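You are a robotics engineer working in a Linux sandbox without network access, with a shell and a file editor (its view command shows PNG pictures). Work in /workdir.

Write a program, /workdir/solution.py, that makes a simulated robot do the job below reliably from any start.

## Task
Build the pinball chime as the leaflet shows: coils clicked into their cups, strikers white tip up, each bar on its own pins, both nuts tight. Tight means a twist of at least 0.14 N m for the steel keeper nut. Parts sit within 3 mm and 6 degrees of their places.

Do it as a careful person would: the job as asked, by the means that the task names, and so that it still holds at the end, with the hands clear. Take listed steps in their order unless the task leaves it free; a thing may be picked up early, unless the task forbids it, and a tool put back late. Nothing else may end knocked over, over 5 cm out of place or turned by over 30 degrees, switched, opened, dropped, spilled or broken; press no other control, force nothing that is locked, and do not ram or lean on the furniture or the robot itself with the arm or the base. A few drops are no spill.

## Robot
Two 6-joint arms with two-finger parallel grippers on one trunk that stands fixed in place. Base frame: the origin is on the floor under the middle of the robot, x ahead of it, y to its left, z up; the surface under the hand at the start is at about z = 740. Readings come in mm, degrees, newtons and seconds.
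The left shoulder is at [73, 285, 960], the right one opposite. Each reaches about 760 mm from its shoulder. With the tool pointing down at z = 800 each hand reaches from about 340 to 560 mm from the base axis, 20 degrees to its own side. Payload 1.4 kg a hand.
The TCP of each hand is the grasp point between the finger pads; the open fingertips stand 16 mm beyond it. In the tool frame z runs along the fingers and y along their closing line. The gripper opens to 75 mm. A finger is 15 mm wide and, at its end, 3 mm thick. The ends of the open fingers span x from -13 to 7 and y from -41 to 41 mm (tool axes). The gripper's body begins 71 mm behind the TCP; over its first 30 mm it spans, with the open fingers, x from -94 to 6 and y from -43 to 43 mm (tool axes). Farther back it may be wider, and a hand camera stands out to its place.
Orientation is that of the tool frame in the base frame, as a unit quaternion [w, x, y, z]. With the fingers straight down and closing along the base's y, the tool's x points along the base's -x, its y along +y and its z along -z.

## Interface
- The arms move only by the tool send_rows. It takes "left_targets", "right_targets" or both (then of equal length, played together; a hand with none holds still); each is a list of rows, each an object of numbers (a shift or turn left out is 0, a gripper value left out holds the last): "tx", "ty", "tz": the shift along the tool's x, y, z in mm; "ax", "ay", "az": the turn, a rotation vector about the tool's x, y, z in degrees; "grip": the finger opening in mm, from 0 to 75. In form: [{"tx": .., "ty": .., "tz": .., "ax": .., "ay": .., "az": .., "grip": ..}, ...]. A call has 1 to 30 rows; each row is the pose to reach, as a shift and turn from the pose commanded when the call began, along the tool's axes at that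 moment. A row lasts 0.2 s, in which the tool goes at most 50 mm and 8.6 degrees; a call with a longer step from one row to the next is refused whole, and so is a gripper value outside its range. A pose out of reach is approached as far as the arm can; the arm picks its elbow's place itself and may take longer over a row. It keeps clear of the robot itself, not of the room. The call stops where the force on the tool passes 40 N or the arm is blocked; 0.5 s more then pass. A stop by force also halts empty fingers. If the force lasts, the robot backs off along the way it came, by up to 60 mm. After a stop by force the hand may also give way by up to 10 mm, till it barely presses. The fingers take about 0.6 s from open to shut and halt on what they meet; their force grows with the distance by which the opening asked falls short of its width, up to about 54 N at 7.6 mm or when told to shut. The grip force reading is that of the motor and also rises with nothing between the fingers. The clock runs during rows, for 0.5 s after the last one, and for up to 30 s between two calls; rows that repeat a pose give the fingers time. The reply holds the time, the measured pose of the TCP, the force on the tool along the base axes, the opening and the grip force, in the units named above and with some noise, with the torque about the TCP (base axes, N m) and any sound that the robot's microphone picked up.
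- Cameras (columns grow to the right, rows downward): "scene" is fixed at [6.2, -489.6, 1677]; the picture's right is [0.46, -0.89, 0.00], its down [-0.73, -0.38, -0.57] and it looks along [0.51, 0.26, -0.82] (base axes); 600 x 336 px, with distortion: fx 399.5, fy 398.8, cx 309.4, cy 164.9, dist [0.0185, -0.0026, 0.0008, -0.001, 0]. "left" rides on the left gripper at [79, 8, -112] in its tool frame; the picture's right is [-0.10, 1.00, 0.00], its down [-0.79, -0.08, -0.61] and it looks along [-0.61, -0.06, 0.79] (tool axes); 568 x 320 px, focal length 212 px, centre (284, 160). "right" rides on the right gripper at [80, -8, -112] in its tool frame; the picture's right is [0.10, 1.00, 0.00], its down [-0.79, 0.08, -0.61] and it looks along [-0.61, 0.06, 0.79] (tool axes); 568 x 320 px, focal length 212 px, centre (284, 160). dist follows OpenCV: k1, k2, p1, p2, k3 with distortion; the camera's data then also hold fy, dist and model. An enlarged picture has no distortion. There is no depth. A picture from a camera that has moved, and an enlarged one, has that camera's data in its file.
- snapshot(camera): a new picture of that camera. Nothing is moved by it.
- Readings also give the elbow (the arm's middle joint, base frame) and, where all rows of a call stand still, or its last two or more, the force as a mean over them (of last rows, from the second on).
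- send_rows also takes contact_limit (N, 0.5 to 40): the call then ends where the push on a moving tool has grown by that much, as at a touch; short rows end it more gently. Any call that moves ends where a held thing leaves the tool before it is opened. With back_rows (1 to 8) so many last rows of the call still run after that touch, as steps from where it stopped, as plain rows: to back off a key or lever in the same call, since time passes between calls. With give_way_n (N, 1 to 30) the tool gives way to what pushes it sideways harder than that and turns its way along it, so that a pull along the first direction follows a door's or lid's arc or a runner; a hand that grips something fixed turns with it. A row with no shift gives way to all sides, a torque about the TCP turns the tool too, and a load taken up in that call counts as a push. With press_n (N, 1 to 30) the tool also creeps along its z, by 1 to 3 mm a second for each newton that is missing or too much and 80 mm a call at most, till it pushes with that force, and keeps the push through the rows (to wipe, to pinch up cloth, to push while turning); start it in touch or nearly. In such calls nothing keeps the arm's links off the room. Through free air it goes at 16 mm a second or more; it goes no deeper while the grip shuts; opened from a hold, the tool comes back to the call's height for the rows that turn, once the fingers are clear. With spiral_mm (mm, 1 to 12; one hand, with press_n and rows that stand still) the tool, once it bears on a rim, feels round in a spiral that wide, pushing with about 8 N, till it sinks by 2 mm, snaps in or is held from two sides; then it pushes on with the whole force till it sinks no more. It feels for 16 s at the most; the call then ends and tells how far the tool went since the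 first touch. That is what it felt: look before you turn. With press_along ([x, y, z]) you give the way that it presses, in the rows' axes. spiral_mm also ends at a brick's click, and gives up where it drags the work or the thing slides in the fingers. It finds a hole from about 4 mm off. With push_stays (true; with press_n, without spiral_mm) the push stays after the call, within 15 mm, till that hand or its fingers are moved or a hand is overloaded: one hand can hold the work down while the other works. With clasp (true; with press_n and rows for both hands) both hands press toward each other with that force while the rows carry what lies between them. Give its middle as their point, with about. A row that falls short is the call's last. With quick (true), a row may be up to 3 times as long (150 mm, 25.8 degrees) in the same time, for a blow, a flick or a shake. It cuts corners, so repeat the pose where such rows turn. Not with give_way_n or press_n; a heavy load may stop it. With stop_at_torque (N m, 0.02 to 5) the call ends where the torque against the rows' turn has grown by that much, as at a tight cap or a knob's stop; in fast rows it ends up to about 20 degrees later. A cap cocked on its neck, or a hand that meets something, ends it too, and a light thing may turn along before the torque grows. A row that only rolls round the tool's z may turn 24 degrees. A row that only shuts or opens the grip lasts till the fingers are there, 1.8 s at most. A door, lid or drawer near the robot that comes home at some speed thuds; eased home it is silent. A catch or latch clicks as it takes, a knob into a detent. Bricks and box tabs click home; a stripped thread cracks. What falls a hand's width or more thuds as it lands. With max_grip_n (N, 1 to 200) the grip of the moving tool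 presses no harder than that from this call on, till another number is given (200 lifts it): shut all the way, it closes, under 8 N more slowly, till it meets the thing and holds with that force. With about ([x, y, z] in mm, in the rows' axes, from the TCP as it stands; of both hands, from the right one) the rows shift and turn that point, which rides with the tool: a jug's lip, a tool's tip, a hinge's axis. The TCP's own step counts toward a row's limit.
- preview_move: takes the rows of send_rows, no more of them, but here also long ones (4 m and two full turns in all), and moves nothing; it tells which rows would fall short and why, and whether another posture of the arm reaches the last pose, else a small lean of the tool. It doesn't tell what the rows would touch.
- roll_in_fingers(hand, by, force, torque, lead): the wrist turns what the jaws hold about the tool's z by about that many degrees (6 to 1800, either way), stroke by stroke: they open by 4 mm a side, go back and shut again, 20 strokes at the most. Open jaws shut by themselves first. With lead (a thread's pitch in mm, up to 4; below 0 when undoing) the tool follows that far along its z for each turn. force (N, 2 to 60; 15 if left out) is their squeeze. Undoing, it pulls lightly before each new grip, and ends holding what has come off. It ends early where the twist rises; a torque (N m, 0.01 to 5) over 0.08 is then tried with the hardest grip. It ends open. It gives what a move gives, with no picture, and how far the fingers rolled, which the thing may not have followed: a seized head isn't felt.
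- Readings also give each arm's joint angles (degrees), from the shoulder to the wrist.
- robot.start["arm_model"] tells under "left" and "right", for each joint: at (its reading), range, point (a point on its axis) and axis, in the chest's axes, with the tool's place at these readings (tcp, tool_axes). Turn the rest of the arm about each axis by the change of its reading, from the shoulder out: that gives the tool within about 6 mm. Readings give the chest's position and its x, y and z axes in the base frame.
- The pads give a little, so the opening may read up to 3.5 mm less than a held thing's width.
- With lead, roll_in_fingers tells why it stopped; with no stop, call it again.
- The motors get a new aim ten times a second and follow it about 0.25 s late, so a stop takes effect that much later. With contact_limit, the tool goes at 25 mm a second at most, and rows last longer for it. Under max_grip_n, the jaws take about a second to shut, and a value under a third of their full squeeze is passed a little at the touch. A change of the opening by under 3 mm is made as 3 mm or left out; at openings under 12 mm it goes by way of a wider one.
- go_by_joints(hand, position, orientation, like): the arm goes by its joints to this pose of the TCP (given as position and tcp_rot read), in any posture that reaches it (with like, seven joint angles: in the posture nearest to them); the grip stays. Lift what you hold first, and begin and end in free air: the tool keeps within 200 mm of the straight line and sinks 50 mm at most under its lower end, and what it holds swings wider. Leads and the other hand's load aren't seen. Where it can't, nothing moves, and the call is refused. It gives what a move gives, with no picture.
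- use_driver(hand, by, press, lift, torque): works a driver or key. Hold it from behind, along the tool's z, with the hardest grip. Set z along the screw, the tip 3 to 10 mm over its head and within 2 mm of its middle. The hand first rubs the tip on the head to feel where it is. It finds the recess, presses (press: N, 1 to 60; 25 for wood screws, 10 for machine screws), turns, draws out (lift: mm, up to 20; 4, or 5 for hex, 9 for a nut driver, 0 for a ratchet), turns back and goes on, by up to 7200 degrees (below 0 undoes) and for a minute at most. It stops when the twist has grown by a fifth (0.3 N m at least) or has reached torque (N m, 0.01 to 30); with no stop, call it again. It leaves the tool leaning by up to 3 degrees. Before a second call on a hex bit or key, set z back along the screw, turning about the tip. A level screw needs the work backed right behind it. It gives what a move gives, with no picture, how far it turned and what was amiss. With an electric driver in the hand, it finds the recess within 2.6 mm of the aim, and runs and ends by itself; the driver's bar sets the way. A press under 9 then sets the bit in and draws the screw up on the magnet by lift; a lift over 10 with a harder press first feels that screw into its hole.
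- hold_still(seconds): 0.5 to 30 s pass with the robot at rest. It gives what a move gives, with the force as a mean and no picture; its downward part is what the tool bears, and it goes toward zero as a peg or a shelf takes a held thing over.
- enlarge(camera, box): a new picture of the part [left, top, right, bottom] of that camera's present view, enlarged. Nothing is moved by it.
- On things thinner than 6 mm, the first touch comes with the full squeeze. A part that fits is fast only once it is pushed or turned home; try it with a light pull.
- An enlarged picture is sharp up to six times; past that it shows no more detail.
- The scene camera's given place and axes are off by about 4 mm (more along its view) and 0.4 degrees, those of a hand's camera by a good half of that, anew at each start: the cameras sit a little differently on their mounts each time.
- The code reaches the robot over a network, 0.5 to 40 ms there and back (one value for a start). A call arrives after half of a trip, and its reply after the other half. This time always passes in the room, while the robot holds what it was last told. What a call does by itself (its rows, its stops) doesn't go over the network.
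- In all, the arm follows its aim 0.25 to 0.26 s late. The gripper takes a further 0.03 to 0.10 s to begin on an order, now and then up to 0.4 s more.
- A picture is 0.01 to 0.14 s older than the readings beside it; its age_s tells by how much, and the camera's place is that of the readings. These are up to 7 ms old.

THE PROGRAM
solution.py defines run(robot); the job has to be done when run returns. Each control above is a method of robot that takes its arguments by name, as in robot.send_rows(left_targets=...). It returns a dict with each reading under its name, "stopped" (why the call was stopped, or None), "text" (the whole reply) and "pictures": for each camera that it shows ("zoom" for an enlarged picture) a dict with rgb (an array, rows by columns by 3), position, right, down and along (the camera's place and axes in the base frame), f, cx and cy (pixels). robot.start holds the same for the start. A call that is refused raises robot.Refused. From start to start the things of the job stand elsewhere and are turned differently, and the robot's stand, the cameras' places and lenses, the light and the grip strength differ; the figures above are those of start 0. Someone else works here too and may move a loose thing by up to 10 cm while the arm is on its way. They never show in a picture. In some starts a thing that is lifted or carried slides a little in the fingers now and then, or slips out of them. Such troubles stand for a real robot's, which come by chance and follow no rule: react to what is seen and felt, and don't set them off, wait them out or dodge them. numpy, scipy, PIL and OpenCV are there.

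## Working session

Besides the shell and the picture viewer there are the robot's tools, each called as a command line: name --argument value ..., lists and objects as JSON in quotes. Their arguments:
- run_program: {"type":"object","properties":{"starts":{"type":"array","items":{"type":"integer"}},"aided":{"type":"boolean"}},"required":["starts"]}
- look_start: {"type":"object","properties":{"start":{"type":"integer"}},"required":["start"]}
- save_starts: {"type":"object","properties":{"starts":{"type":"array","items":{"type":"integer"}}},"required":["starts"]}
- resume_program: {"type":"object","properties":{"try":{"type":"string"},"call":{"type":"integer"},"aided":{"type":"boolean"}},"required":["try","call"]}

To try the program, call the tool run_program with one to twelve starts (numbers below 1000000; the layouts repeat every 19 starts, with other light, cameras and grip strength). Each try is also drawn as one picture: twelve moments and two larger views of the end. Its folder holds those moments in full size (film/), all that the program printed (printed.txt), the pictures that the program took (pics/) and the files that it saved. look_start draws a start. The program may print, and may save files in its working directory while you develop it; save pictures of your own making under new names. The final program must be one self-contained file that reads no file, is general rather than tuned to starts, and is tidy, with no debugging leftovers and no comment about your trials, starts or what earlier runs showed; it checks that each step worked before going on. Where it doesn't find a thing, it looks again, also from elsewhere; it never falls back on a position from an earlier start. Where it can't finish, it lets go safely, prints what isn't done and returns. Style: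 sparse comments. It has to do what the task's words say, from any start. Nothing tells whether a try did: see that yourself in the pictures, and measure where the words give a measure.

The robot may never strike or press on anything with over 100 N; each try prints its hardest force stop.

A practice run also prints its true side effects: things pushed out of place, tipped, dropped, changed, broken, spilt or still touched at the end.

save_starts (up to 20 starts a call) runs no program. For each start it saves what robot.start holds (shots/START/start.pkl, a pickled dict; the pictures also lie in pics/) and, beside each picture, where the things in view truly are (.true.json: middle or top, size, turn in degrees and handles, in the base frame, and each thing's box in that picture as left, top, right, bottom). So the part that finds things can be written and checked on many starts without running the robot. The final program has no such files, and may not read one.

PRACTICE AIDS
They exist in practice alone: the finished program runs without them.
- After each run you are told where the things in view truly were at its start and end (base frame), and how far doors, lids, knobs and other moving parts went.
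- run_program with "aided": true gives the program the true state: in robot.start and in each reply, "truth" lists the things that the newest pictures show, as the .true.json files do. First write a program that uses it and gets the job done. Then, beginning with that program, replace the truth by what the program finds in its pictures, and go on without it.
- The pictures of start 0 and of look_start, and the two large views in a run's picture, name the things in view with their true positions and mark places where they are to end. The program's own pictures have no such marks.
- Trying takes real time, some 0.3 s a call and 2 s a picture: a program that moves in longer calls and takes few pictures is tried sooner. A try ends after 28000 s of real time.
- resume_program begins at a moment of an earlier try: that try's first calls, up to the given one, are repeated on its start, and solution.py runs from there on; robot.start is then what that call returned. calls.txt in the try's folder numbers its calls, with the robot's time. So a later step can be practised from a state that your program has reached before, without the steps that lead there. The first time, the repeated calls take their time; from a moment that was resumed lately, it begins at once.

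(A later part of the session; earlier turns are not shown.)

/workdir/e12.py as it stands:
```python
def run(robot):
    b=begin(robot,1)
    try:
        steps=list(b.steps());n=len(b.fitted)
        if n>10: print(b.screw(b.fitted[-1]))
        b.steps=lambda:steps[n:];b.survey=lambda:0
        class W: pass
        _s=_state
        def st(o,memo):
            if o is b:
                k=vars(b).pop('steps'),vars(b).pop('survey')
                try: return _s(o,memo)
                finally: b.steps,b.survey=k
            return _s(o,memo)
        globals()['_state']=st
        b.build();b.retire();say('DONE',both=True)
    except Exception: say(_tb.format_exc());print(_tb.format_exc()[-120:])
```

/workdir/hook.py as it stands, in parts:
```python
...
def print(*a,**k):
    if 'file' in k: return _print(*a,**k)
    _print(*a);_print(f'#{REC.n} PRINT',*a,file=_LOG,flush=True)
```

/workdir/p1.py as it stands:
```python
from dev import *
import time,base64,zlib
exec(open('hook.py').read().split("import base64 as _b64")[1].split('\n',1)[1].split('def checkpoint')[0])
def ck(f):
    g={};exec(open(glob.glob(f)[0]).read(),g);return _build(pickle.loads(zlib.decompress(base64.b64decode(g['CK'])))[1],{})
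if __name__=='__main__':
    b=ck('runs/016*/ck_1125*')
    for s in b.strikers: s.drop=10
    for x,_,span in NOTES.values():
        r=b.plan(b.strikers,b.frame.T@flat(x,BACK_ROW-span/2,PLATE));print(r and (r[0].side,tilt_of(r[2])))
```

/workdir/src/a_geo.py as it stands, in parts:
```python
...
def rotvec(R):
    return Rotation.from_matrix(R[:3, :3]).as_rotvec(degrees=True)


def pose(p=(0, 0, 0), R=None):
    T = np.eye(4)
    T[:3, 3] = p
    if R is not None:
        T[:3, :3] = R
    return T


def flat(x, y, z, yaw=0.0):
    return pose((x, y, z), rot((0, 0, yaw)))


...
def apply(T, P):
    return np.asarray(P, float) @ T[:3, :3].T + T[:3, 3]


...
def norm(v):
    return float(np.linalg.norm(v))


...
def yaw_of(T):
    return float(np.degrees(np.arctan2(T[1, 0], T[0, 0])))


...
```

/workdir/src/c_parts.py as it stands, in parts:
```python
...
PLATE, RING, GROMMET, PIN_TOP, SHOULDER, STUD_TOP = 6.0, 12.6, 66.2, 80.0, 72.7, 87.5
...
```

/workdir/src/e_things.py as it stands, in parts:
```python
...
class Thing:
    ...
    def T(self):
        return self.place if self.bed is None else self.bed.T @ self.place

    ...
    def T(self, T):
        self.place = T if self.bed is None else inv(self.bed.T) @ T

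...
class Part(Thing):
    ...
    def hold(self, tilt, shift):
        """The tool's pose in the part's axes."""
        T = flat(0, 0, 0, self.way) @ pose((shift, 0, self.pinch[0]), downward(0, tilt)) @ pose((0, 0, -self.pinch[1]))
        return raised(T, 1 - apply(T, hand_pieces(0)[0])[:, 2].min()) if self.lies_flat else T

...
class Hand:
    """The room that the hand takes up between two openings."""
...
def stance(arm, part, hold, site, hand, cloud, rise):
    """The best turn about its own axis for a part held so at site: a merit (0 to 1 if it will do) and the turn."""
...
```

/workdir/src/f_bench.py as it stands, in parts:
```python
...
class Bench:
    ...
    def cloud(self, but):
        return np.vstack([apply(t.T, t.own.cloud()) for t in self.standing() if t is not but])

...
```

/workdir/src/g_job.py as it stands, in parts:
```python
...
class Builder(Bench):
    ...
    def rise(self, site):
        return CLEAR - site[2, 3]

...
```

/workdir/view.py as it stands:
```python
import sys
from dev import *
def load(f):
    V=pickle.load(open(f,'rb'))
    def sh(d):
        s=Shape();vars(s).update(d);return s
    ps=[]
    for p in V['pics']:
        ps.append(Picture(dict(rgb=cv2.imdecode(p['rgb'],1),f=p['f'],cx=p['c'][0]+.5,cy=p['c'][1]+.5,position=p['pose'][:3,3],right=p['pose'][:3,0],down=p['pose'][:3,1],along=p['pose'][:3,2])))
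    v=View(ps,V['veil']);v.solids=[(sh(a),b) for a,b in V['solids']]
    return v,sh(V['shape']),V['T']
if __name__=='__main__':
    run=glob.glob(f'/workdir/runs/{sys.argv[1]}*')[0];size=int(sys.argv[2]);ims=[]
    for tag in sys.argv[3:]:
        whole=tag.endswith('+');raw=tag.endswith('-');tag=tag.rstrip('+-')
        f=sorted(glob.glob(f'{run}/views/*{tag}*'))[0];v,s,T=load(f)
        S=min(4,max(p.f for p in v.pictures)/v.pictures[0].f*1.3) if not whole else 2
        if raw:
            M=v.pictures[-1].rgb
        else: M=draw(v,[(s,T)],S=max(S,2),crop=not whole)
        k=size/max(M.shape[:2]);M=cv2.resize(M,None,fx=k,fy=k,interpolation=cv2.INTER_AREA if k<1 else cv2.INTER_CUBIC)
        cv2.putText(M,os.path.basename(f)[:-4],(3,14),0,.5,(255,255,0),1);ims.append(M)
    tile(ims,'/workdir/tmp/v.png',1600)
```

```bash
cd /workdir; grep -n "PRINT\|RESULT\|PLAN\|heard\|stopped" runs/027_start60/log.txt | sed 's/  */ /g'| cut -c1-250 | head -12; grep -B4 -A2 "does not sit" runs/027_start60/log.txt | cut -c1-170; echo; sed -n '/CHECKPOINT.*survey/,$p' runs/027_start73/log.txt | sed 's/  */ /g' | cut -c1-200 | head -40; grep "sees" runs/027_start6[135]/log.txt | grep block | cut -c1-200
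```

```text
38:#81 PLAN coil ('left', array([606.3 , -68.54, 760.18]), 'tilt', 48, array([-1.49, 0. , 28.34])) 28.0 s
63: #113 t=121.8 send_rows l 4r [15.6 -7.3 2. 0.8 2.7 -1.2] p=[483.0, 159.4, 777.2] F=[-1.5, -0.8, 17.1] M=[0.07, 0.29, 0.07] w=31.4 gf=53.2 ['heard: snap']
67: #118 RESULT coil [ 1.35 -0.05 -0.6 0.05 -0.09 0. ]
69:#118 PLAN coil ('right', array([ 609.19, -134.97, 761.18]), 'tilt', 36, array([-1.18, 0. , 28.62])) 4.0 s
98: #156 t=179.6 send_rows r 4r [18.3 -2.9 12.1 0.5 2.6 -0.5] p=[504.3, 101.1, 773.0] F=[-7.2, -5.3, 19.6] M=[-0.14, 0.14, -0.03] w=31.0 gf=53.2 ['heard: snap']
102: #161 RESULT coil [-2.9 -2.31 -4.75 -0.17 0.15 0. ]
103:#161 PRINT Trying again: the coil does not sit in its place.
104:#161 PLAN coil ('left', array([502.56, 122.54, 741.34]), 'tilt', 20, array([-0.68, 0. , 28.88])) 2.8 s
117:#179 PRINT Trying again: the frame was lost from sight.
148:#230 PRINT Trying again: the way is blocked.
172:#230 PRINT : Input operand 0 does not have enough dimensions (has 0, gufunc core with signature (n?,k),(k,m?)->(n?,m?) requires 1)
  #158 TRUTH chime coil [500. 109. 766.] -89.0 0
  #161 MISSED frame [(0.55, 796), (0.5, 766), (0.5, 766), (0.36, 734), (0.45, 767), (0.46, 776), (0.48, 790), (0.33, 756)]
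  #161 r sees coil 0.83 n=65 d=[-2.9  -2.31 -4.75 -0.17  0.15  0.  ] at [502.56 122.54 741.34  -0.21   0.17  14.28]
  #161 RESULT coil [-2.9  -2.31 -4.75 -0.17  0.15  0.  ]
#161 PRINT Trying again: the coil does not sit in its place.
#161 PLAN coil ('left', array([502.56, 122.54, 741.34]), 'tilt', 20, array([-0.68,  0.  , 28.88])) 2.8 s
  #165 l sees frame 0.77 n=759 d=[  2.87 -11.98   0.43  -0.31   0.49  -0.57] at [496.08 119.5  740.54   0.05   0.41 -76.58]

CHECKPOINT 57 survey t 50.4 real 80 {'send_rows': 14, 'enlarge': 14, 'snapshot': 5}
#57 PLAN coil ('right', array([ 637.1 , -207.87, 760.83]), 'tilt', 28, array([-0.94, 0. , 28.77])) 17.6 s
 #61 r sees parts block 0.81 n=475 d=[-2.29 0.29 -0.95 0.22 0.03 0.3 ] at [ 570.1 -200.33 739.23 0.08 -0.14 -94.84]
 #61 r sees coil 0.86 n=123 d=[ 0.08 0.05 -0.12 -0.02 -0.03 -0. ] at [ 637.85 -206.13 760.28 0.04 -0.15 -94.84]
 #64 r sees parts block 0.83 n=531 d=[ 0.26 -0.16 -0.05 -0. -0.15 -0.05] at [ 569.82 -200.62 739.45 -0.02 -0.21 -94.93]
 #64 r sees coil 0.85 n=123 d=[ 0.08 -0.09 -0.12 -0.07 -0.04 -0. ] at [ 637.48 -206.56 760.49 -0.11 -0.18 -94.93]
 #67 r sees parts block 0.79 n=555 d=[-0.34 0.01 0.03 0.06 0.14 -0.14] at [ 569.66 -200.39 739.59 0.12 -0.12 -95.07]
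 #67 r sees coil 0.76 n=123 d=[-0.17 0.08 -0.2 -0.14 -0.01 0. ] at [ 637.38 -206.39 760.57 0.02 -0.01 -95.07]
 #70 r sees parts block 0.80 n=566 d=[ 0.6 0.15 -0.25 -0.07 -0.05 0.02] at [ 569.67 -200.87 739.54 0.04 -0.08 -95.05]
 #70 r sees coil 0.81 n=123 d=[ 0.04 -0.09 -0.16 -0.15 -0.04 -0. ] at [ 637.33 -206.86 760.47 -0.11 0.01 -95.05]
 #73 r sees parts block 0.79 n=563 d=[-0.85 -0.17 0.21 -0.03 -0.05 0.12] at [ 569.57 -200.22 739.81 -0.03 -0.08 -94.97]
 #73 r sees coil 0.79 n=123 d=[-0.03 0.06 -0.19 -0.16 -0.03 -0. ] at [ 637.31 -206.06 760.66 -0.18 0.02 -94.97]
 #76 r sees parts block 0.79 n=549 d=[ 0.2 0.18 -0.02 0.01 0.04 -0.05] at [ 569.66 -200.48 739.83 0.01 -0.05 -95.03]
 #76 r sees coil 0.83 n=81 d=[ 0.64 -0.09 0.02 -0.11 0.01 0. ] at [ 637.25 -207.04 760.89 -0.06 0.06 -95.03]
 #78 t=86.6 send_rows r 9r [-30.4 -0.1 -61.3 -0. 0. 0. ] p=[626.8, -204.3, 876.5] F=[0.1, 0.2, 0.5] M=[0.0, 0.02, -0.02] w=0.0 gf=31.0 stopped in row 9 (right hand): the held thing left the tool; the 
#78 PRINT Trying again: the coil was lost from sight.
 #79 TRUTH chime coil [ 628. -214. 781.] -92.0 0
Traceback (most recent call last):
 File "solution.py", line 1729, in run
 b.build();b.retire();say('DONE',both=True)
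 ~~~~~~~^^
 File "solution.py", line 1541, in build
 part = self.persist(fit)
 File "solution.py", line 1608, in <lambda>
 setattr(cls,name,lambda *a,**k:f(old,*a,**k))
 ~^^^^^^^^^^^^
 File "solution.py", line 1707, in _
 r=old(s,action)
 File "solution.py", line 1526, in persist
 self.recover(thing)
 ~~~~~~~~~~~~^^^^^^^
 File "solution.py", line 1517, in recover
 self.find_again(thing)
 ~~~~~~~~~~~~~~~^^^^^^^
 File "solution.py", line 1164, in find_again
 self.search([thing], [last] + ring)
 ~~~~~~~~~~~^^^^^^^^^^^^^^^^^^^^^^^^
 File "solution.py", line 1137, in search
 points = self.discover(arm, missing, points[0], reach) + points
 ~~~~~~~~~~~~~^^^^^^^^^^^^^^^^^^^^^^^^^^^^^^^^
runs/027_start61/log.txt:  #48 r sees parts block 0.81 n=926 d=None at [ 581.84 -155.76  740.26   -0.17    0.06  -95.04]
runs/027_start63/log.txt:  #50 r sees parts block 0.80 n=877 d=None at [ 558.38 -177.19  739.82   -0.09    0.11  -82.55]
runs/027_start65/log.txt:  #50 r sees parts block 0.77 n=850 d=None at [ 533.83 -158.25  740.25   -0.03    0.15  -84.22]
```

```bash
cd /workdir && grep -h "held thing" runs/027*/log.txt | sed 's/.*stopped/stopped/' ; grep -c MISSED runs/027*/log.txt; python3 view.py 027_start60 780 0161_frame+ 0161_frame; cat > q5.py <<'E'
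from p1 import *
for s in (60,61,63,65):
    b=ck(f'runs/027_start{s}/ck_*survey*');print(s,b.frame.T[:3,3],yaw_of(b.frame.T),[a.errors.round(1) for a in b.arms])
    site=b.frame.T@flat(-56,40-47,PLATE)
    part=b.coils[0];hand=Hand(31,45);cloud=b.cloud(part)
    for arm in b.arms:
        print('  ',arm.side,[(t,round(stance(arm,part,part.hold(t,0),site,hand,cloud,b.rise(site))[0],1),round(stance(arm,part,part.hold(t,0),part.T,hand,cloud,b.rise(part.T))[0],1)) for t in range(28,70,4)])
E
python3 q5.py | sed 's/np.float64//g'
```

```text
stopped in row 9 (right hand): the held thing left the tool; the commanded pose is now the measured one 
runs/027_start58/log.txt:0
runs/027_start59/log.txt:0
runs/027_start60/log.txt:2
runs/027_start61/log.txt:0
runs/027_start63/log.txt:0
runs/027_start65/log.txt:0
runs/027_start67/log.txt:0
runs/027_start73/log.txt:0
60 [506.43 125.78 740.08] -75.7738604530297 [array([-1.3,  0.2,  0.8,  2.5, -1.7,  2.9]), array([ 1.3,  1.2, -1.7, -2.2, -0.5,  0.5])]
   left [(28, 0.7, -9.0), (32, 0.7, -9.0), (36, 0.2, -9.0), (40, -0.1, -9.0), (44, -0.0, -0.2), (48, 0.1, 1.0), (52, 0.1, 1.0), (56, 0.2, 1.0), (60, -0.4, 0.8), (64, -2.0, 0.3), (68, -3.5, -1.1)]
   right [(28, -9.0, -9.0), (32, -9.0, 1.0), (36, -9.0, 1.0), (40, -1.3, 1.0), (44, -0.7, 1.0), (48, -0.7, 1.0), (52, -0.6, 0.9), (56, -0.5, 0.9), (60, -0.4, 0.3), (64, -2.0, -0.6), (68, -3.5, -1.4)]
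61 [490.35 125.87 739.79] -76.24136758160151 [array([-0.1,  0.1, -0.2, -0.3,  1.2, -0.5]), array([ 1.8,  1. , -1.2,  0.4,  1. ,  2.8])]
   left [(28, 0.7, -9.0), (32, 0.7, -9.0), (36, 0.2, -9.0), (40, -0.1, -9.0), (44, -0.0, -9.0), (48, 0.1, -9.0), (52, 0.1, -9.0), (56, 0.2, -9.0), (60, -0.3, 0.5), (64, -1.9, 0.5), (68, -3.4, -1.0)]
   right [(28, -9.0, -9.0), (32, -9.0, -9.0), (36, -9.0, -9.0), (40, -0.6, 1.0), (44, -0.7, 1.0), (48, -0.7, 1.0), (52, -0.6, 0.9), (56, -0.5, -0.3), (60, -0.4, -0.9), (64, -2.0, -1.3), (68, -3.5, -1.0)]
63 [502.85  80.78 740.05] -84.77694307163257 [array([-0.1,  0.1,  1. ,  2.8, -0.2, -2.4]), array([-1.2,  1.3, -1.6,  1.8,  2. , -3.2])]
   left [(28, 0.7, -9.0), (32, 0.7, -9.0), (36, 0.2, -9.0), (40, -0.3, -9.0), (44, -0.3, -9.0), (48, -0.2, -9.0), (52, -0.2, 0.2), (56, -0.1, 1.0), (60, -0.4, 0.4), (64, -1.9, -0.5), (68, -3.5, -1.1)]
   right [(28, -9.0, -9.0), (32, -9.0, 1.0), (36, -0.5, 1.0), (40, -0.6, 1.0), (44, -0.6, 1.0), (48, -0.3, 1.0), (52, -0.7, 0.9), (56, -0.9, 0.9), (60, -1.1, 0.4), (64, -2.0, -0.7), (68, -3.5, -1.9)]
65 [491.03 108.91 739.76] -79.77360150273556 [array([ 0. , -0.2,  0.6,  0.6,  1.5,  0.8]), array([ 0.3,  1. , -1.1,  2.8,  1. ,  1.1])]
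   left [(28, 0.7, -9.0), (32, 0.7, -9.0), (36, 0.2, -9.0), (40, -0.2, -9.0), (44, -0.1, -9.0), (48, -0.0, 1.0), (52, 0.0, 1.0), (56, 0.1, 1.0), (60, -0.3, 0.6), (64, -1.9, -0.5), (68, -3.4, -1.2)]
   right [(28, -9.0, 1.0), (32, -9.0, 1.0), (36, -0.9, 1.0), (40, -0.4, 1.0), (44, -0.6, 1.0), (48, -0.5, 1.0), (52, -0.7, 0.9), (56, -1.1, 0.9), (60, -2.1, 0.6), (64, -2.1, -0.1), (68, -3.5, -1.0)]
```

View /workdir/tmp/v.png

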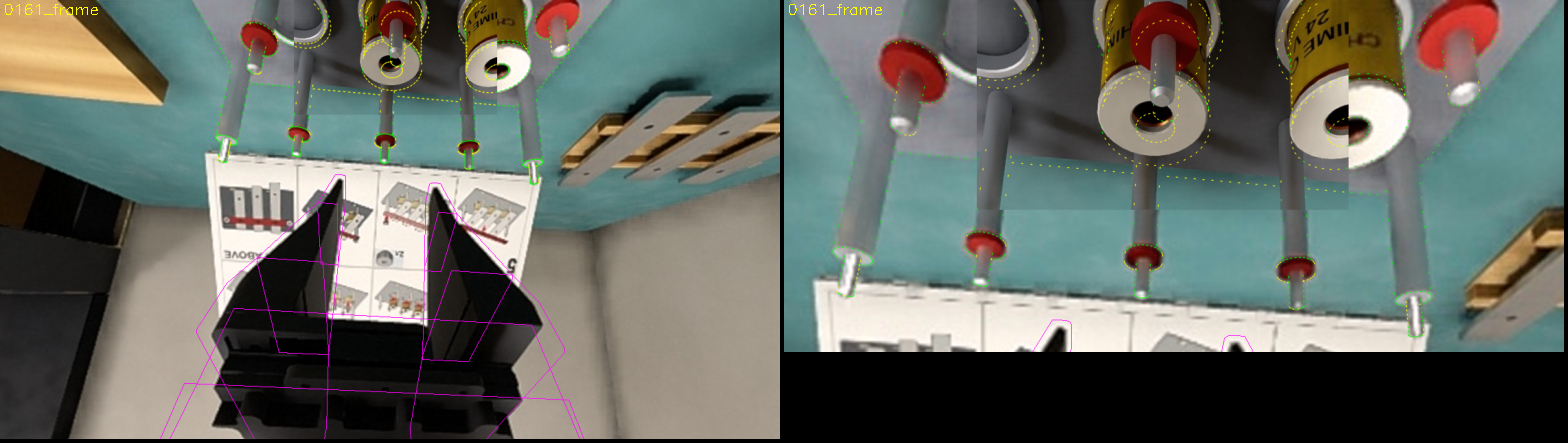

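```bash
cd /workdir && cat > q6.py <<'E'
from view import *
import json
v,s,T=load(glob.glob('runs/027_start60/views/0161_frame*')[0])
for p in v.pictures: print(p.f,p.pose[:3,3],rotvec(p.pose))
ds=[]
for f in sorted(glob.glob('runs/027*/views/*_frame.pkl')+glob.glob('runs/027*/views/*block.pkl')):
    V=pickle.load(open(f,'rb'));P=[p['pose'] for p in V['pics']]
    if len(P)>1:
        d=max(norm(apply(p,(0,0,200))-apply(P[0],(0,0,200))) for p in P);ds.append((round(d,2),f[9:]))
ds.sort();print(len(ds),np.percentile([d[0] for d in ds],[50,80,90,95,99]),ds[-8:])
for s in (58,59,60,67):
    ages=[json.load(open(f)).get('age_s',0) for f in glob.glob(f'runs/027_start{s}/pics/*.json') if 'true' not in f]
    print(s,np.percentile(ages,[0,50,100]))
E
python3 q6.py; sed -n '156,163p' runs/027_start60/calls.txt; grep -c wait runs/027*/log.txt
```

```text
212.5 [383.8  69.7 906. ] [67.02 97.42 66.46]
815.5 [383.8  69.7 906. ] [67.02 97.42 66.46]
645 [0.   0.1  0.15 0.23 0.71] [(0.65, 'start59/views/0249_frame.pkl'), (0.75, 'start67/views/0395_frame.pkl'), (0.78, 'start58/views/1158_frame.pkl'), (0.84, 'start58/views/0931_frame.pkl'), (0.89, 'start58/views/0676_frame.pkl'), (1.04, 'start58/views/0578_frame.pkl'), (1.34, 'start60/views/0153_frame.pkl'), (1.77, 'start58/views/0466_frame.pkl')]
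58 [0.09 0.1  0.12]
59 [0.02 0.04 0.06]
60 [0.02 0.04 0.05]
67 [0.02 0.03 0.05]
156 179.6 s send_rows
157 181.7 s send_rows
158 183.1 s send_rows
159 186.5 s send_rows
160 186.5 s enlarge
161 186.6 s snapshot
162 194.8 s send_rows
163 199.5 s send_rows
runs/027_start58/log.txt:146
runs/027_start59/log.txt:10
runs/027_start60/log.txt:17
runs/027_start61/log.txt:0
runs/027_start63/log.txt:1
runs/027_start65/log.txt:1
runs/027_start67/log.txt:204
runs/027_start73/log.txt:0
```

```bash
cd /workdir && wc -l src/*.py hook.py e12.py && cat mk.sh lg.sh view.py && cat src/a_geo.py src/b_vis.py
```

```text
   95 src/a_geo.py
  318 src/b_vis.py
  135 src/c_parts.py
  301 src/d_arm.py
   99 src/e_things.py
  216 src/f_bench.py
  398 src/g_job.py
  151 hook.py
   17 e12.py
 1730 total
#!/bin/sh
cd /workdir; cat src/*.py hook.py "$@" > solution.py; python3 -m py_compile solution.py
#!/bin/sh
grep -v "sees \| load \|discover" /workdir/runs/$1*/log.txt | sed 's/ F \[.*//; s/  */ /g; s/send_rows . [0-9]*r \[[^]]*\]//; s/ p=\[[^]]*\]//; s/array//g' | cut -c1-${2:-150}
import sys
from dev import *
def load(f):
    V=pickle.load(open(f,'rb'))
    def sh(d):
        s=Shape();vars(s).update(d);return s
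    ps=[]
    for p in V['pics']:
        ps.append(Picture(dict(rgb=cv2.imdecode(p['rgb'],1),f=p['f'],cx=p['c'][0]+.5,cy=p['c'][1]+.5,position=p['pose'][:3,3],right=p['pose'][:3,0],down=p['pose'][:3,1],along=p['pose'][:3,2])))
    v=View(ps,V['veil']);v.solids=[(sh(a),b) for a,b in V['solids']]
    return v,sh(V['shape']),V['T']
if __name__=='__main__':
    run=glob.glob(f'/workdir/runs/{sys.argv[1]}*')[0];size=int(sys.argv[2]);ims=[]
    for tag in sys.argv[3:]:
        whole=tag.endswith('+');raw=tag.endswith('-');tag=tag.rstrip('+-')
        f=sorted(glob.glob(f'{run}/views/*{tag}*'))[0];v,s,T=load(f)
        S=min(4,max(p.f for p in v.pictures)/v.pictures[0].f*1.3) if not whole else 2
        if raw:
            M=v.pictures[-1].rgb
        else: M=draw(v,[(s,T)],S=max(S,2),crop=not whole)
        k=size/max(M.shape[:2]);M=cv2.resize(M,None,fx=k,fy=k,interpolation=cv2.INTER_AREA if k<1 else cv2.INTER_CUBIC)
        cv2.putText(M,os.path.basename(f)[:-4],(3,14),0,.5,(255,255,0),1);ims.append(M)
    tile(ims,'/workdir/tmp/v.png',1600)
"""Builds the pinball chime: coils, strikers, bars, keeper strip, nuts.

Every pick and every placement is servoed with a hand camera: edge models of the parts are
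fitted to its pictures, so the held part and its seat are measured in the same view.
"""
import cv2
import numpy as np
from scipy.spatial import ConvexHull, cKDTree
from scipy.spatial.transform import Rotation

UP = np.array([0.0, 0.0, 1.0])


# ---------------------------------------------------------------- poses

def rot(v):
    return cv2.Rodrigues(np.radians(np.asarray(v, float)))[0]


def rotvec(R):
    return Rotation.from_matrix(R[:3, :3]).as_rotvec(degrees=True)


def pose(p=(0, 0, 0), R=None):
    T = np.eye(4)
    T[:3, 3] = p
    if R is not None:
        T[:3, :3] = R
    return T


def flat(x, y, z, yaw=0.0):
    return pose((x, y, z), rot((0, 0, yaw)))


def inv(T):
    return pose(-T[:3, :3].T @ T[:3, 3], T[:3, :3].T)


def apply(T, P):
    return np.asarray(P, float) @ T[:3, :3].T + T[:3, 3]


def nudge(T, d):
    """T shifted and turned along its own axes."""
    return T @ pose(d[:3], rot(d[3:]))


def gap(A, B):
    """The nudge that takes A to B."""
    D = inv(A) @ B
    return np.r_[D[:3, 3], rotvec(D)]


def unit(v):
    v = np.asarray(v, float)
    return v / np.maximum(np.linalg.norm(v, axis=-1, keepdims=True), 1e-9)


def norm(v):
    return float(np.linalg.norm(v))


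def wrap(a, period=360.0):
    return (a + period / 2) % period - period / 2


def yaw_of(T):
    return float(np.degrees(np.arctan2(T[1, 0], T[0, 0])))


def lean_of(T):
    return float(np.degrees(np.arccos(np.clip(T[2, 2], -1, 1))))


def bearing(v):
    return float(np.degrees(np.arctan2(v[1], v[0])))


def downward(heading, tilt):
    """Tool axes: the fingers point down, leaning by tilt toward heading, and close level."""
    return rot((0, 0, heading)) @ rot((0, -tilt, 0)) @ np.diag([-1.0, 1.0, -1.0])


def heading_of(T):
    return bearing(T[:3, 1]) - 90


def tilt_of(T):
    return float(np.degrees(np.arctan2(-T[2, 0], -T[2, 2])))


def raised(T, dz):
    return pose((0, 0, dz)) @ T


# ---------------------------------------------------------------- edge models

# How a surface differs from what lies beside it: brightness, red over green, yellow over blue.
LIGHT, DARK, RED, YELLOW, ANY = (1, 0, 0), (-1, 0, 0), (0, 1, 0), (0, 0, 1), (0, 0, 0)
CHANNELS = np.array([[1 / 3, 1 / 3, 1 / 3], [1, -1, 0], [0.5, 0.5, -1]], np.float32)
FAR, BOTH, NEAR = 1, 0, -1


class Shape:
    """Edge samples and occluding solids of an upright thing, in its own axes."""

    def __init__(self):
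        self.marks = np.zeros((0, 14))
        self.walls = np.zeros((0, 9))
        self.rods = np.zeros((0, 5))
        self.boxes = np.zeros((0, 6))

    def mark(self, points, tangent, outward, tone, side=BOTH, weight=1.0):
        n = len(points)
        rows = [np.broadcast_to(np.asarray(v, float), (n, 3)) for v in (points, tangent, outward, tone)]
        self.marks = np.vstack([self.marks, np.c_[np.hstack(rows), np.full(n, side), np.full(n, weight)]])

    def circle(self, x, y, z, r, tone, side=BOTH, hole=False, weight=1.0, n=None):
        n = n or int(np.clip(round(r) * 4, 16, 40))
        a = (np.arange(n) + 0.5) * 2 * np.pi / n
        out = np.c_[np.cos(a), np.sin(a), 0 * a]
        self.mark(out * r + (x, y, z), np.cross(UP, out), -out if hole else out, tone, side, weight)

    def line(self, a, b, outward, tone, side=BOTH, step=5.0, weight=1.0):
        a, b = np.array(a, float), np.array(b, float)
        n = max(2, round(norm(b - a) / step))
        self.mark(a + ((np.arange(n) + 0.5) / n)[:, None] * (b - a), unit(b - a), outward, tone, side, weight)

    def outline(self, x, y, z, w, l, corner, tone, side=BOTH, step=5.0, weight=1.0):
        c = np.array([x, y, z], float)
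        for s in (-1, 1):
            ends = min(step, (w - 2 * corner) / 5), min(step, (l - 2 * corner) / 5)
            self.line(c + (corner - w / 2, s * l / 2, 0), c + (w / 2 - corner, s * l / 2, 0),
                      (0, s, 0), tone, side, ends[0], weight)
            self.line(c + (s * w / 2, corner - l / 2, 0), c + (s * w / 2, l / 2 - corner, 0),
                      (s, 0, 0), tone, side, ends[1], weight)

    def wall(self, x, y, z0, z1, r, tone, n=5, weight=1.0):
        zs = z0 + (np.arange(n) + 0.5) / n * (z1 - z0)
        self.walls = np.vstack([self.walls] + [(x, y, z, r, s, *tone, weight) for z in zs for s in (-1, 1)])

    def rod(self, x, y, z0, z1, r):
        self.rods = np.vstack([self.rods, (x, y, z0, z1, r)])

    def box(self, x, y, z0, z1, w, l):
        self.boxes = np.vstack([self.boxes, (x - w / 2, y - l / 2, z0, x + w / 2, y + l / 2, z1)])

    def add(self, other, at, weight=1.0):
        """Includes another shape, shifted by at."""
        x, y, z = at
        marks, walls = other.marks.copy(), other.walls.copy()
        marks[:, :3] += at
        walls[:, :3] += at
        marks[:, -1] *= weight
        walls[:, -1] *= weight
        if weight:
            self.marks, self.walls = np.vstack([self.marks, marks]), np.vstack([self.walls, walls])
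        self.rods = np.vstack([self.rods, other.rods + (x, y, z, z, 0)])
        self.boxes = np.vstack([self.boxes, other.boxes + (x, y, z, x, y, z)])
        return self

    def cloud(self):
        """Points on the solids' tops and sides."""
        points = []
        for x, y, z0, z1, r in self.rods:
            a = np.linspace(0, 2 * np.pi, int(r) + 4, endpoint=False)
            points += [np.c_[x + k * np.cos(a), y + k * np.sin(a), 0 * a + z]
                       for k, z in [(r, z) for z in np.arange(z1, z0, -6.0)] + [(r / 2, z1)]]
        for x0, y0, _, x1, y1, z in self.boxes:
            grid = np.meshgrid(*(np.linspace(a, b, int((b - a) / 8) + 2) for a, b in ((x0, x1), (y0, y1))), z)
            points.append(np.reshape(grid, (3, -1)).T)
        return np.vstack(points)

    def corners(self):
        points = np.vstack([self.marks[:, :3], self.walls[:, :3]])
        low, high = points.min(0), points.max(0)
        return np.array([(x, y, z) for x in (low[0], high[0]) for y in (low[1], high[1]) for z in (0, high[2])])

    def edges(self, eye):
        """Points, tangents, outward ways, tones, weights, and which of them face the eye."""
        m, w = self.marks, self.walls
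        facing = np.sum(unit(m[:, :3] - eye) * m[:, 6:9], 1)
        shown = (m[:, 12] == BOTH) | (facing * m[:, 12] > 0.03)
        to_eye = eye[:2] - w[:, :2]
        a = np.arctan2(to_eye[:, 1], to_eye[:, 0])
        a = a + w[:, 4] * np.arccos(np.minimum(w[:, 3] / np.maximum(np.hypot(*to_eye.T), 1e-6), 1))
        out = np.c_[np.cos(a), np.sin(a), 0 * a]
        return (np.vstack([m[:, :3], w[:, :3] + out * w[:, 3:4]]),
                np.vstack([m[:, 3:6], np.tile(UP, (len(w), 1))]), np.vstack([m[:, 6:9], out]),
                np.vstack([m[:, 9:12], w[:, 5:8]]), np.r_[m[:, 13], w[:, 8]],
                np.r_[shown, np.hypot(*to_eye.T) > 2 * w[:, 3]])

    def hides(self, P, eye, grow=-0.2):
        """Which points a solid hides from the eye."""
        D = eye - P
        D = np.where(np.abs(D) < 1e-6, 1e-6, D)[:, None]
        P = P[:, None]
        r = self.rods
        o = P[..., :2] - r[:, :2]
        a, b = np.sum(D[..., :2] ** 2, -1), np.sum(o * D[..., :2], -1)
        root = b * b - a * (np.sum(o * o, -1) - (r[:, 4] + grow) ** 2)
        half = np.sqrt(np.maximum(root, 0))
        t0, t1 = (r[:, 2] - grow - P[..., 2]) / D[..., 2], (r[:, 3] + grow - P[..., 2]) / D[..., 2]
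        first = np.maximum(np.maximum((-b - half) / a, np.minimum(t0, t1)), 0)
        last = np.minimum(np.minimum((-b + half) / a, np.maximum(t0, t1)), 1)
        hidden = ((root > 0) & (first < last)).any(1)
        t0, t1 = (self.boxes[:, :3] - grow - P) / D, (self.boxes[:, 3:] + grow - P) / D
        first, last = np.minimum(t0, t1).max(-1), np.maximum(t0, t1).min(-1)
        return hidden | (np.maximum(first, 0) < np.minimum(last, 1)).any(1)


# ---------------------------------------------------------------- pictures

class Picture:
    def __init__(self, data):
        self.rgb = np.asarray(data["rgb"])
        self.f, self.c = float(data["f"]), np.array([data["cx"], data["cy"]], float) - 0.5
        self.size = np.array(self.rgb.shape[1::-1])
        self.tones = cv2.GaussianBlur(self.rgb.astype(np.float32) @ CHANNELS.T, (0, 0), 0.8)
        U, _, V = np.linalg.svd(np.array([data["right"], data["down"], data["along"]], float).T)
        self.pose = pose(data["position"], U @ V)

    def project(self, X):
        return self.f * X[..., :2] / np.maximum(X[..., 2:], 1e-3) + self.c

    def holds(self, X, margin):
        uv = self.project(X)
        return (X[..., 2] > 10) & (uv >= margin).all(-1) & (uv <= self.size - 1 - margin).all(-1)

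    def sample(self, uv):
        uv = uv.astype(np.float32)
        return cv2.remap(self.tones, uv[..., 0], uv[..., 1], cv2.INTER_LINEAR, borderMode=cv2.BORDER_REPLICATE)


class View:
    """Pictures from one camera place, and what is known to stand in the way."""

    def __init__(self, pictures, veil=()):
        self.pictures = sorted(pictures, key=lambda p: p.f)
        self.veil = list(veil)
        self.solids = []

    def veiled(self, X):
        u = X[:, :2] / np.maximum(X[:, 2:], 1e-3)
        hidden = np.zeros(len(X), bool)
        for hull in self.veil:
            e = np.roll(hull, -1, 0) - hull
            d = u[:, None] - hull
            hidden |= (e[:, 0] * d[..., 1] - e[:, 1] * d[..., 0] >= 0).all(1)
        return hidden

    def blocked(self, X):
        hidden = self.veiled(X)
        for shape, T in self.solids:
            back = inv(T)
            hidden |= shape.hides(apply(back, X), back[:3, 3], 1.0)
        return hidden

    def source(self, X, margin=4):
        """For each point the sharpest picture that shows it, or -1."""
        which = np.full(X.shape[:-1], -1)
        for k, picture in enumerate(self.pictures):
            which[picture.holds(X, margin)] = k
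        return which

    def tones(self, X):
        which = self.source(X, 0)
        out = np.zeros(X.shape, np.float32)
        for k, picture in enumerate(self.pictures):
            if (which == k).any():
                out[which == k] = picture.sample(picture.project(X))[which == k]
        return out, which

    def visible(self, shape, T):
        """The edge samples of a shape at T (camera axes) that can be seen."""
        eye = inv(T)[:3, 3]
        P, tangent, out, tone, weight, shown = shape.edges(eye)
        X = apply(T, P)
        u = X[:, :2] / np.maximum(X[:, 2:], 1e-3)
        along, across = ((v @ T[:3, :3].T) for v in (tangent, out))
        along, across = (v[:, :2] - u * v[:, 2:] for v in (along, across))
        normal = unit(along[:, ::-1] * (1, -1))
        normal *= np.where(np.sum(normal * across, 1) < 0, -1, 1)[:, None]
        shown = shown & (self.source(X) >= 0) & (np.hypot(*along.T) > 0.15)
        k = np.flatnonzero(shown)
        k = k[~(shape.hides(P[k] + 0.4 * out[k], eye) | self.blocked(X[k]))]
        return k, P[k], X[k], normal[k], tone[k], weight[k]

    def find_edges(self, X, normal, tone, reach):
        """Offsets (mm) and strengths of the likeliest steps across each expected edge."""
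        offset, strength = np.zeros((len(X), 4)), np.zeros((len(X), 4))
        which, grain = self.source(X), np.ones(len(X))
        for k, picture in enumerate(self.pictures):
            i = np.flatnonzero(which == k)
            if not len(i):
                continue
            grain[i] = X[i, 2] / picture.f
            half = int(np.clip(reach / np.median(grain[i]), 3, 50)) + 2
            s = np.arange(-half, half + 1)
            uv = picture.project(X[i])[:, None] + s[:, None] * normal[i, None]
            side = 1.5 * normal[i, None, ::-1] * (1, -1)
            line = (picture.sample(uv) + picture.sample(uv + side) + picture.sample(uv - side)) / 3
            step = (line[:, :-2] - line[:, 2:]) / (line[:, 1:-1, :1] + 25)
            r = np.where(tone[i].any(1)[:, None], np.sum(step * tone[i, None], -1),
                         np.sqrt(np.sum(step ** 2 * (1, 0.5, 0.3), -1)))
            a, b, c = r[:, :-2], r[:, 1:-1], r[:, 2:]
            peak = np.where((b > a) & (b >= c) & (b > 0), b, 0)
            peak = peak * (peak > 0.3 * cv2.dilate(peak, np.ones((1, 9), np.uint8)))
            place = s[2:-2] + 0.5 * (a - c) / np.minimum(a - 2 * b + c, -1e-6)
            best = np.argsort(-peak * np.exp(-(s[2:-2] / half) ** 2), 1)[:, :4]
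            peak = np.take_along_axis(peak, best, 1)
            offset[i] = np.where(peak > 0, np.take_along_axis(place, best, 1), 0) * grain[i, None]
            strength[i] = peak ** 3 / (peak ** 3 + 0.055 ** 3)
        return offset, strength, grain


class Fit:
    """A shape's pose in camera axes, refined on the edges of a view.

    sigma is the trust in the start pose along the shape's axes (mm, degrees), about pivot.
    score is the share of the visible edges that was found; whole, the share of all edges of the worse half.
    """

    def __init__(self, view, shape, T, sigma, reach, pivot=(0, 0, 0)):
        self.T, self.score, self.whole, self.count, self.info = T, 0.0, 0.0, 0, np.zeros((6, 6))
        shift = pose(pivot)
        start, prior = T @ shift, np.diag(1 / np.asarray(sigma, float) ** 2)
        T, width = start, reach / 2
        for _ in range(14):
            _, P, X, normal, tone, weight = view.visible(shape, T @ inv(shift))
            if len(P) < 6:
                return
            offset, strength, grain = view.find_edges(X, normal, tone, 2.5 * width)
            sharp = 0.1 + 0.7 * grain
            way = np.c_[normal, -np.sum(normal * X[:, :2], 1) / X[:, 2]] @ T[:3, :3]
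            J = np.c_[way, np.radians(np.cross(P - pivot, way))]
            away, d = gap(start, T), np.zeros(6)
            spread = np.maximum(width, sharp)[:, None]
            for _ in range(4):
                like = strength * np.exp(-0.5 * ((offset - (J @ d)[:, None]) / spread) ** 2)
                total = like.sum(1)
                aim = (like * offset).sum(1) / np.maximum(total, 1e-9)
                w = weight * total / (total + 0.25) / np.maximum(0.4 * width, sharp) ** 2 / 4
                info = J.T @ (J * w[:, None])
                d = np.linalg.solve(info + prior, J.T @ (w * aim) - prior @ away)
            T = nudge(T, d)
            if width < 0.2 and np.abs(J @ d).mean() < 0.02:
                break
            width *= 0.6
        near = weight * (strength * np.exp(-0.5 * ((offset - (J @ d)[:, None]) / (1.3 * sharp[:, None])) ** 2)).max(1)
        self.T, self.info, self.count = T @ inv(shift), info, len(P)
        self.score = float(near.sum() / weight.sum())
        every, *_, weights, shown = shape.edges(inv(self.T)[:3, 3])
        axis = int(np.argmax(np.ptp(every[:, :2], axis=0)))
        self.whole = min(near @ (k * P[:, axis] > 0) / max(weights @ (shown & (k * every[:, axis] > 0)), 1) for k in (-1, 1))


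def seek(view, camera, shape, centre, reach, yaws, cell=2.0, count=4):
    """Likely poses of an upright shape within reach of centre, by edge matching on level planes."""
    eye = camera[:3, 3] - centre
    marks = shape.marks[shape.marks[:, 13] > 0]
    pad = int(np.hypot(marks[:, 0], marks[:, 1]).max() / cell) + 2
    n = int(reach / cell)
    grid = np.arange(-n - pad, n + pad + 1) * cell
    gx, gy = np.meshgrid(grid + centre[0], grid + centre[1])
    slopes, maps = {}, {}

    def response(z, tone, sector):
        if z not in slopes:
            X = apply(inv(camera), np.dstack([gx, gy, np.full(gx.shape, centre[2] + z)]))
            tones, which = view.tones(X)
            seen = np.where(view.veiled(X.reshape(-1, 3)).reshape(gx.shape), 0, which + 1).astype(np.uint8)
            box = np.ones((3, 3), np.uint8)
            whole = (seen > 0) & (cv2.dilate(seen, box) == cv2.erode(seen, box))
            scale = whole[..., None] / (cv2.blur(tones[..., 0], (3, 3))[..., None] + 25) / 4
            slopes[z] = [(cv2.Sobel(tones, -1, *d) * scale).astype(np.float32) for d in ((1, 0), (0, 1))], seen > 0
        if (z, tone, sector) not in maps:
            (sx, sy), seen = slopes[z]
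            c, s = np.float32(np.cos(sector * np.pi / 8)), np.float32(np.sin(sector * np.pi / 8))
            across, along = -(c * sx + s * sy), c * sy - s * sx
            if any(tone):
                r = across @ np.float32(tone) - 1.2 * np.abs(along @ np.float32(tone))
            else:
                w = np.float32((1, 0.5, 0.3))
                r = np.sqrt(across ** 2 @ w) - 1.2 * np.sqrt(along ** 2 @ w)
            r = cv2.dilate(np.clip(r * 120, 0, 12).astype(np.uint8), np.ones((3, 3), np.uint8))
            maps[z, tone, sector] = np.where(seen, r, 4).astype(np.uint16)
        return maps[z, tone, sector]

    best, turn = np.zeros((2 * n + 1,) * 2), np.zeros((2 * n + 1,) * 2)
    for yaw in yaws:
        R = rot((0, 0, yaw))
        local = R.T @ eye
        facing = np.sum(unit(marks[:, :3] - local) * marks[:, 6:9], 1)
        m = marks[((marks[:, 12] == BOTH) | (facing * marks[:, 12] > 0))
                  & ~shape.hides(marks[:, :3] + 0.4 * marks[:, 6:9], local)]
        share = np.cumsum(m[:, 13])
        m = m[np.searchsorted(share, np.linspace(0, share[-1], 140, endpoint=False))]
        total = np.zeros(best.shape, np.uint16)
        for p, out, tone in zip(m[:, :3] @ R.T, m[:, 6:9] @ R.T, m[:, 9:12]):
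            i, j = np.round(p[:2] / cell).astype(int) + pad
            r = response(round(p[2] / cell) * cell, tuple(tone), round(bearing(out) / 22.5) % 16)
            total += r[j:j + 2 * n + 1, i:i + 2 * n + 1]
        total = cv2.blur(total.astype(np.float32), (3, 3))
        turn, best = np.where(total > best, yaw, turn), np.maximum(total, best)
    found = []
    for _ in range(count):
        j, i = np.unravel_index(best.argmax(), best.shape)
        found.append(flat(centre[0] + (i - n) * cell, centre[1] + (j - n) * cell, centre[2], turn[j, i]))
        cv2.circle(best, (int(i), int(j)), int(3 + 4 / cell), 0, -1)
    return found
```

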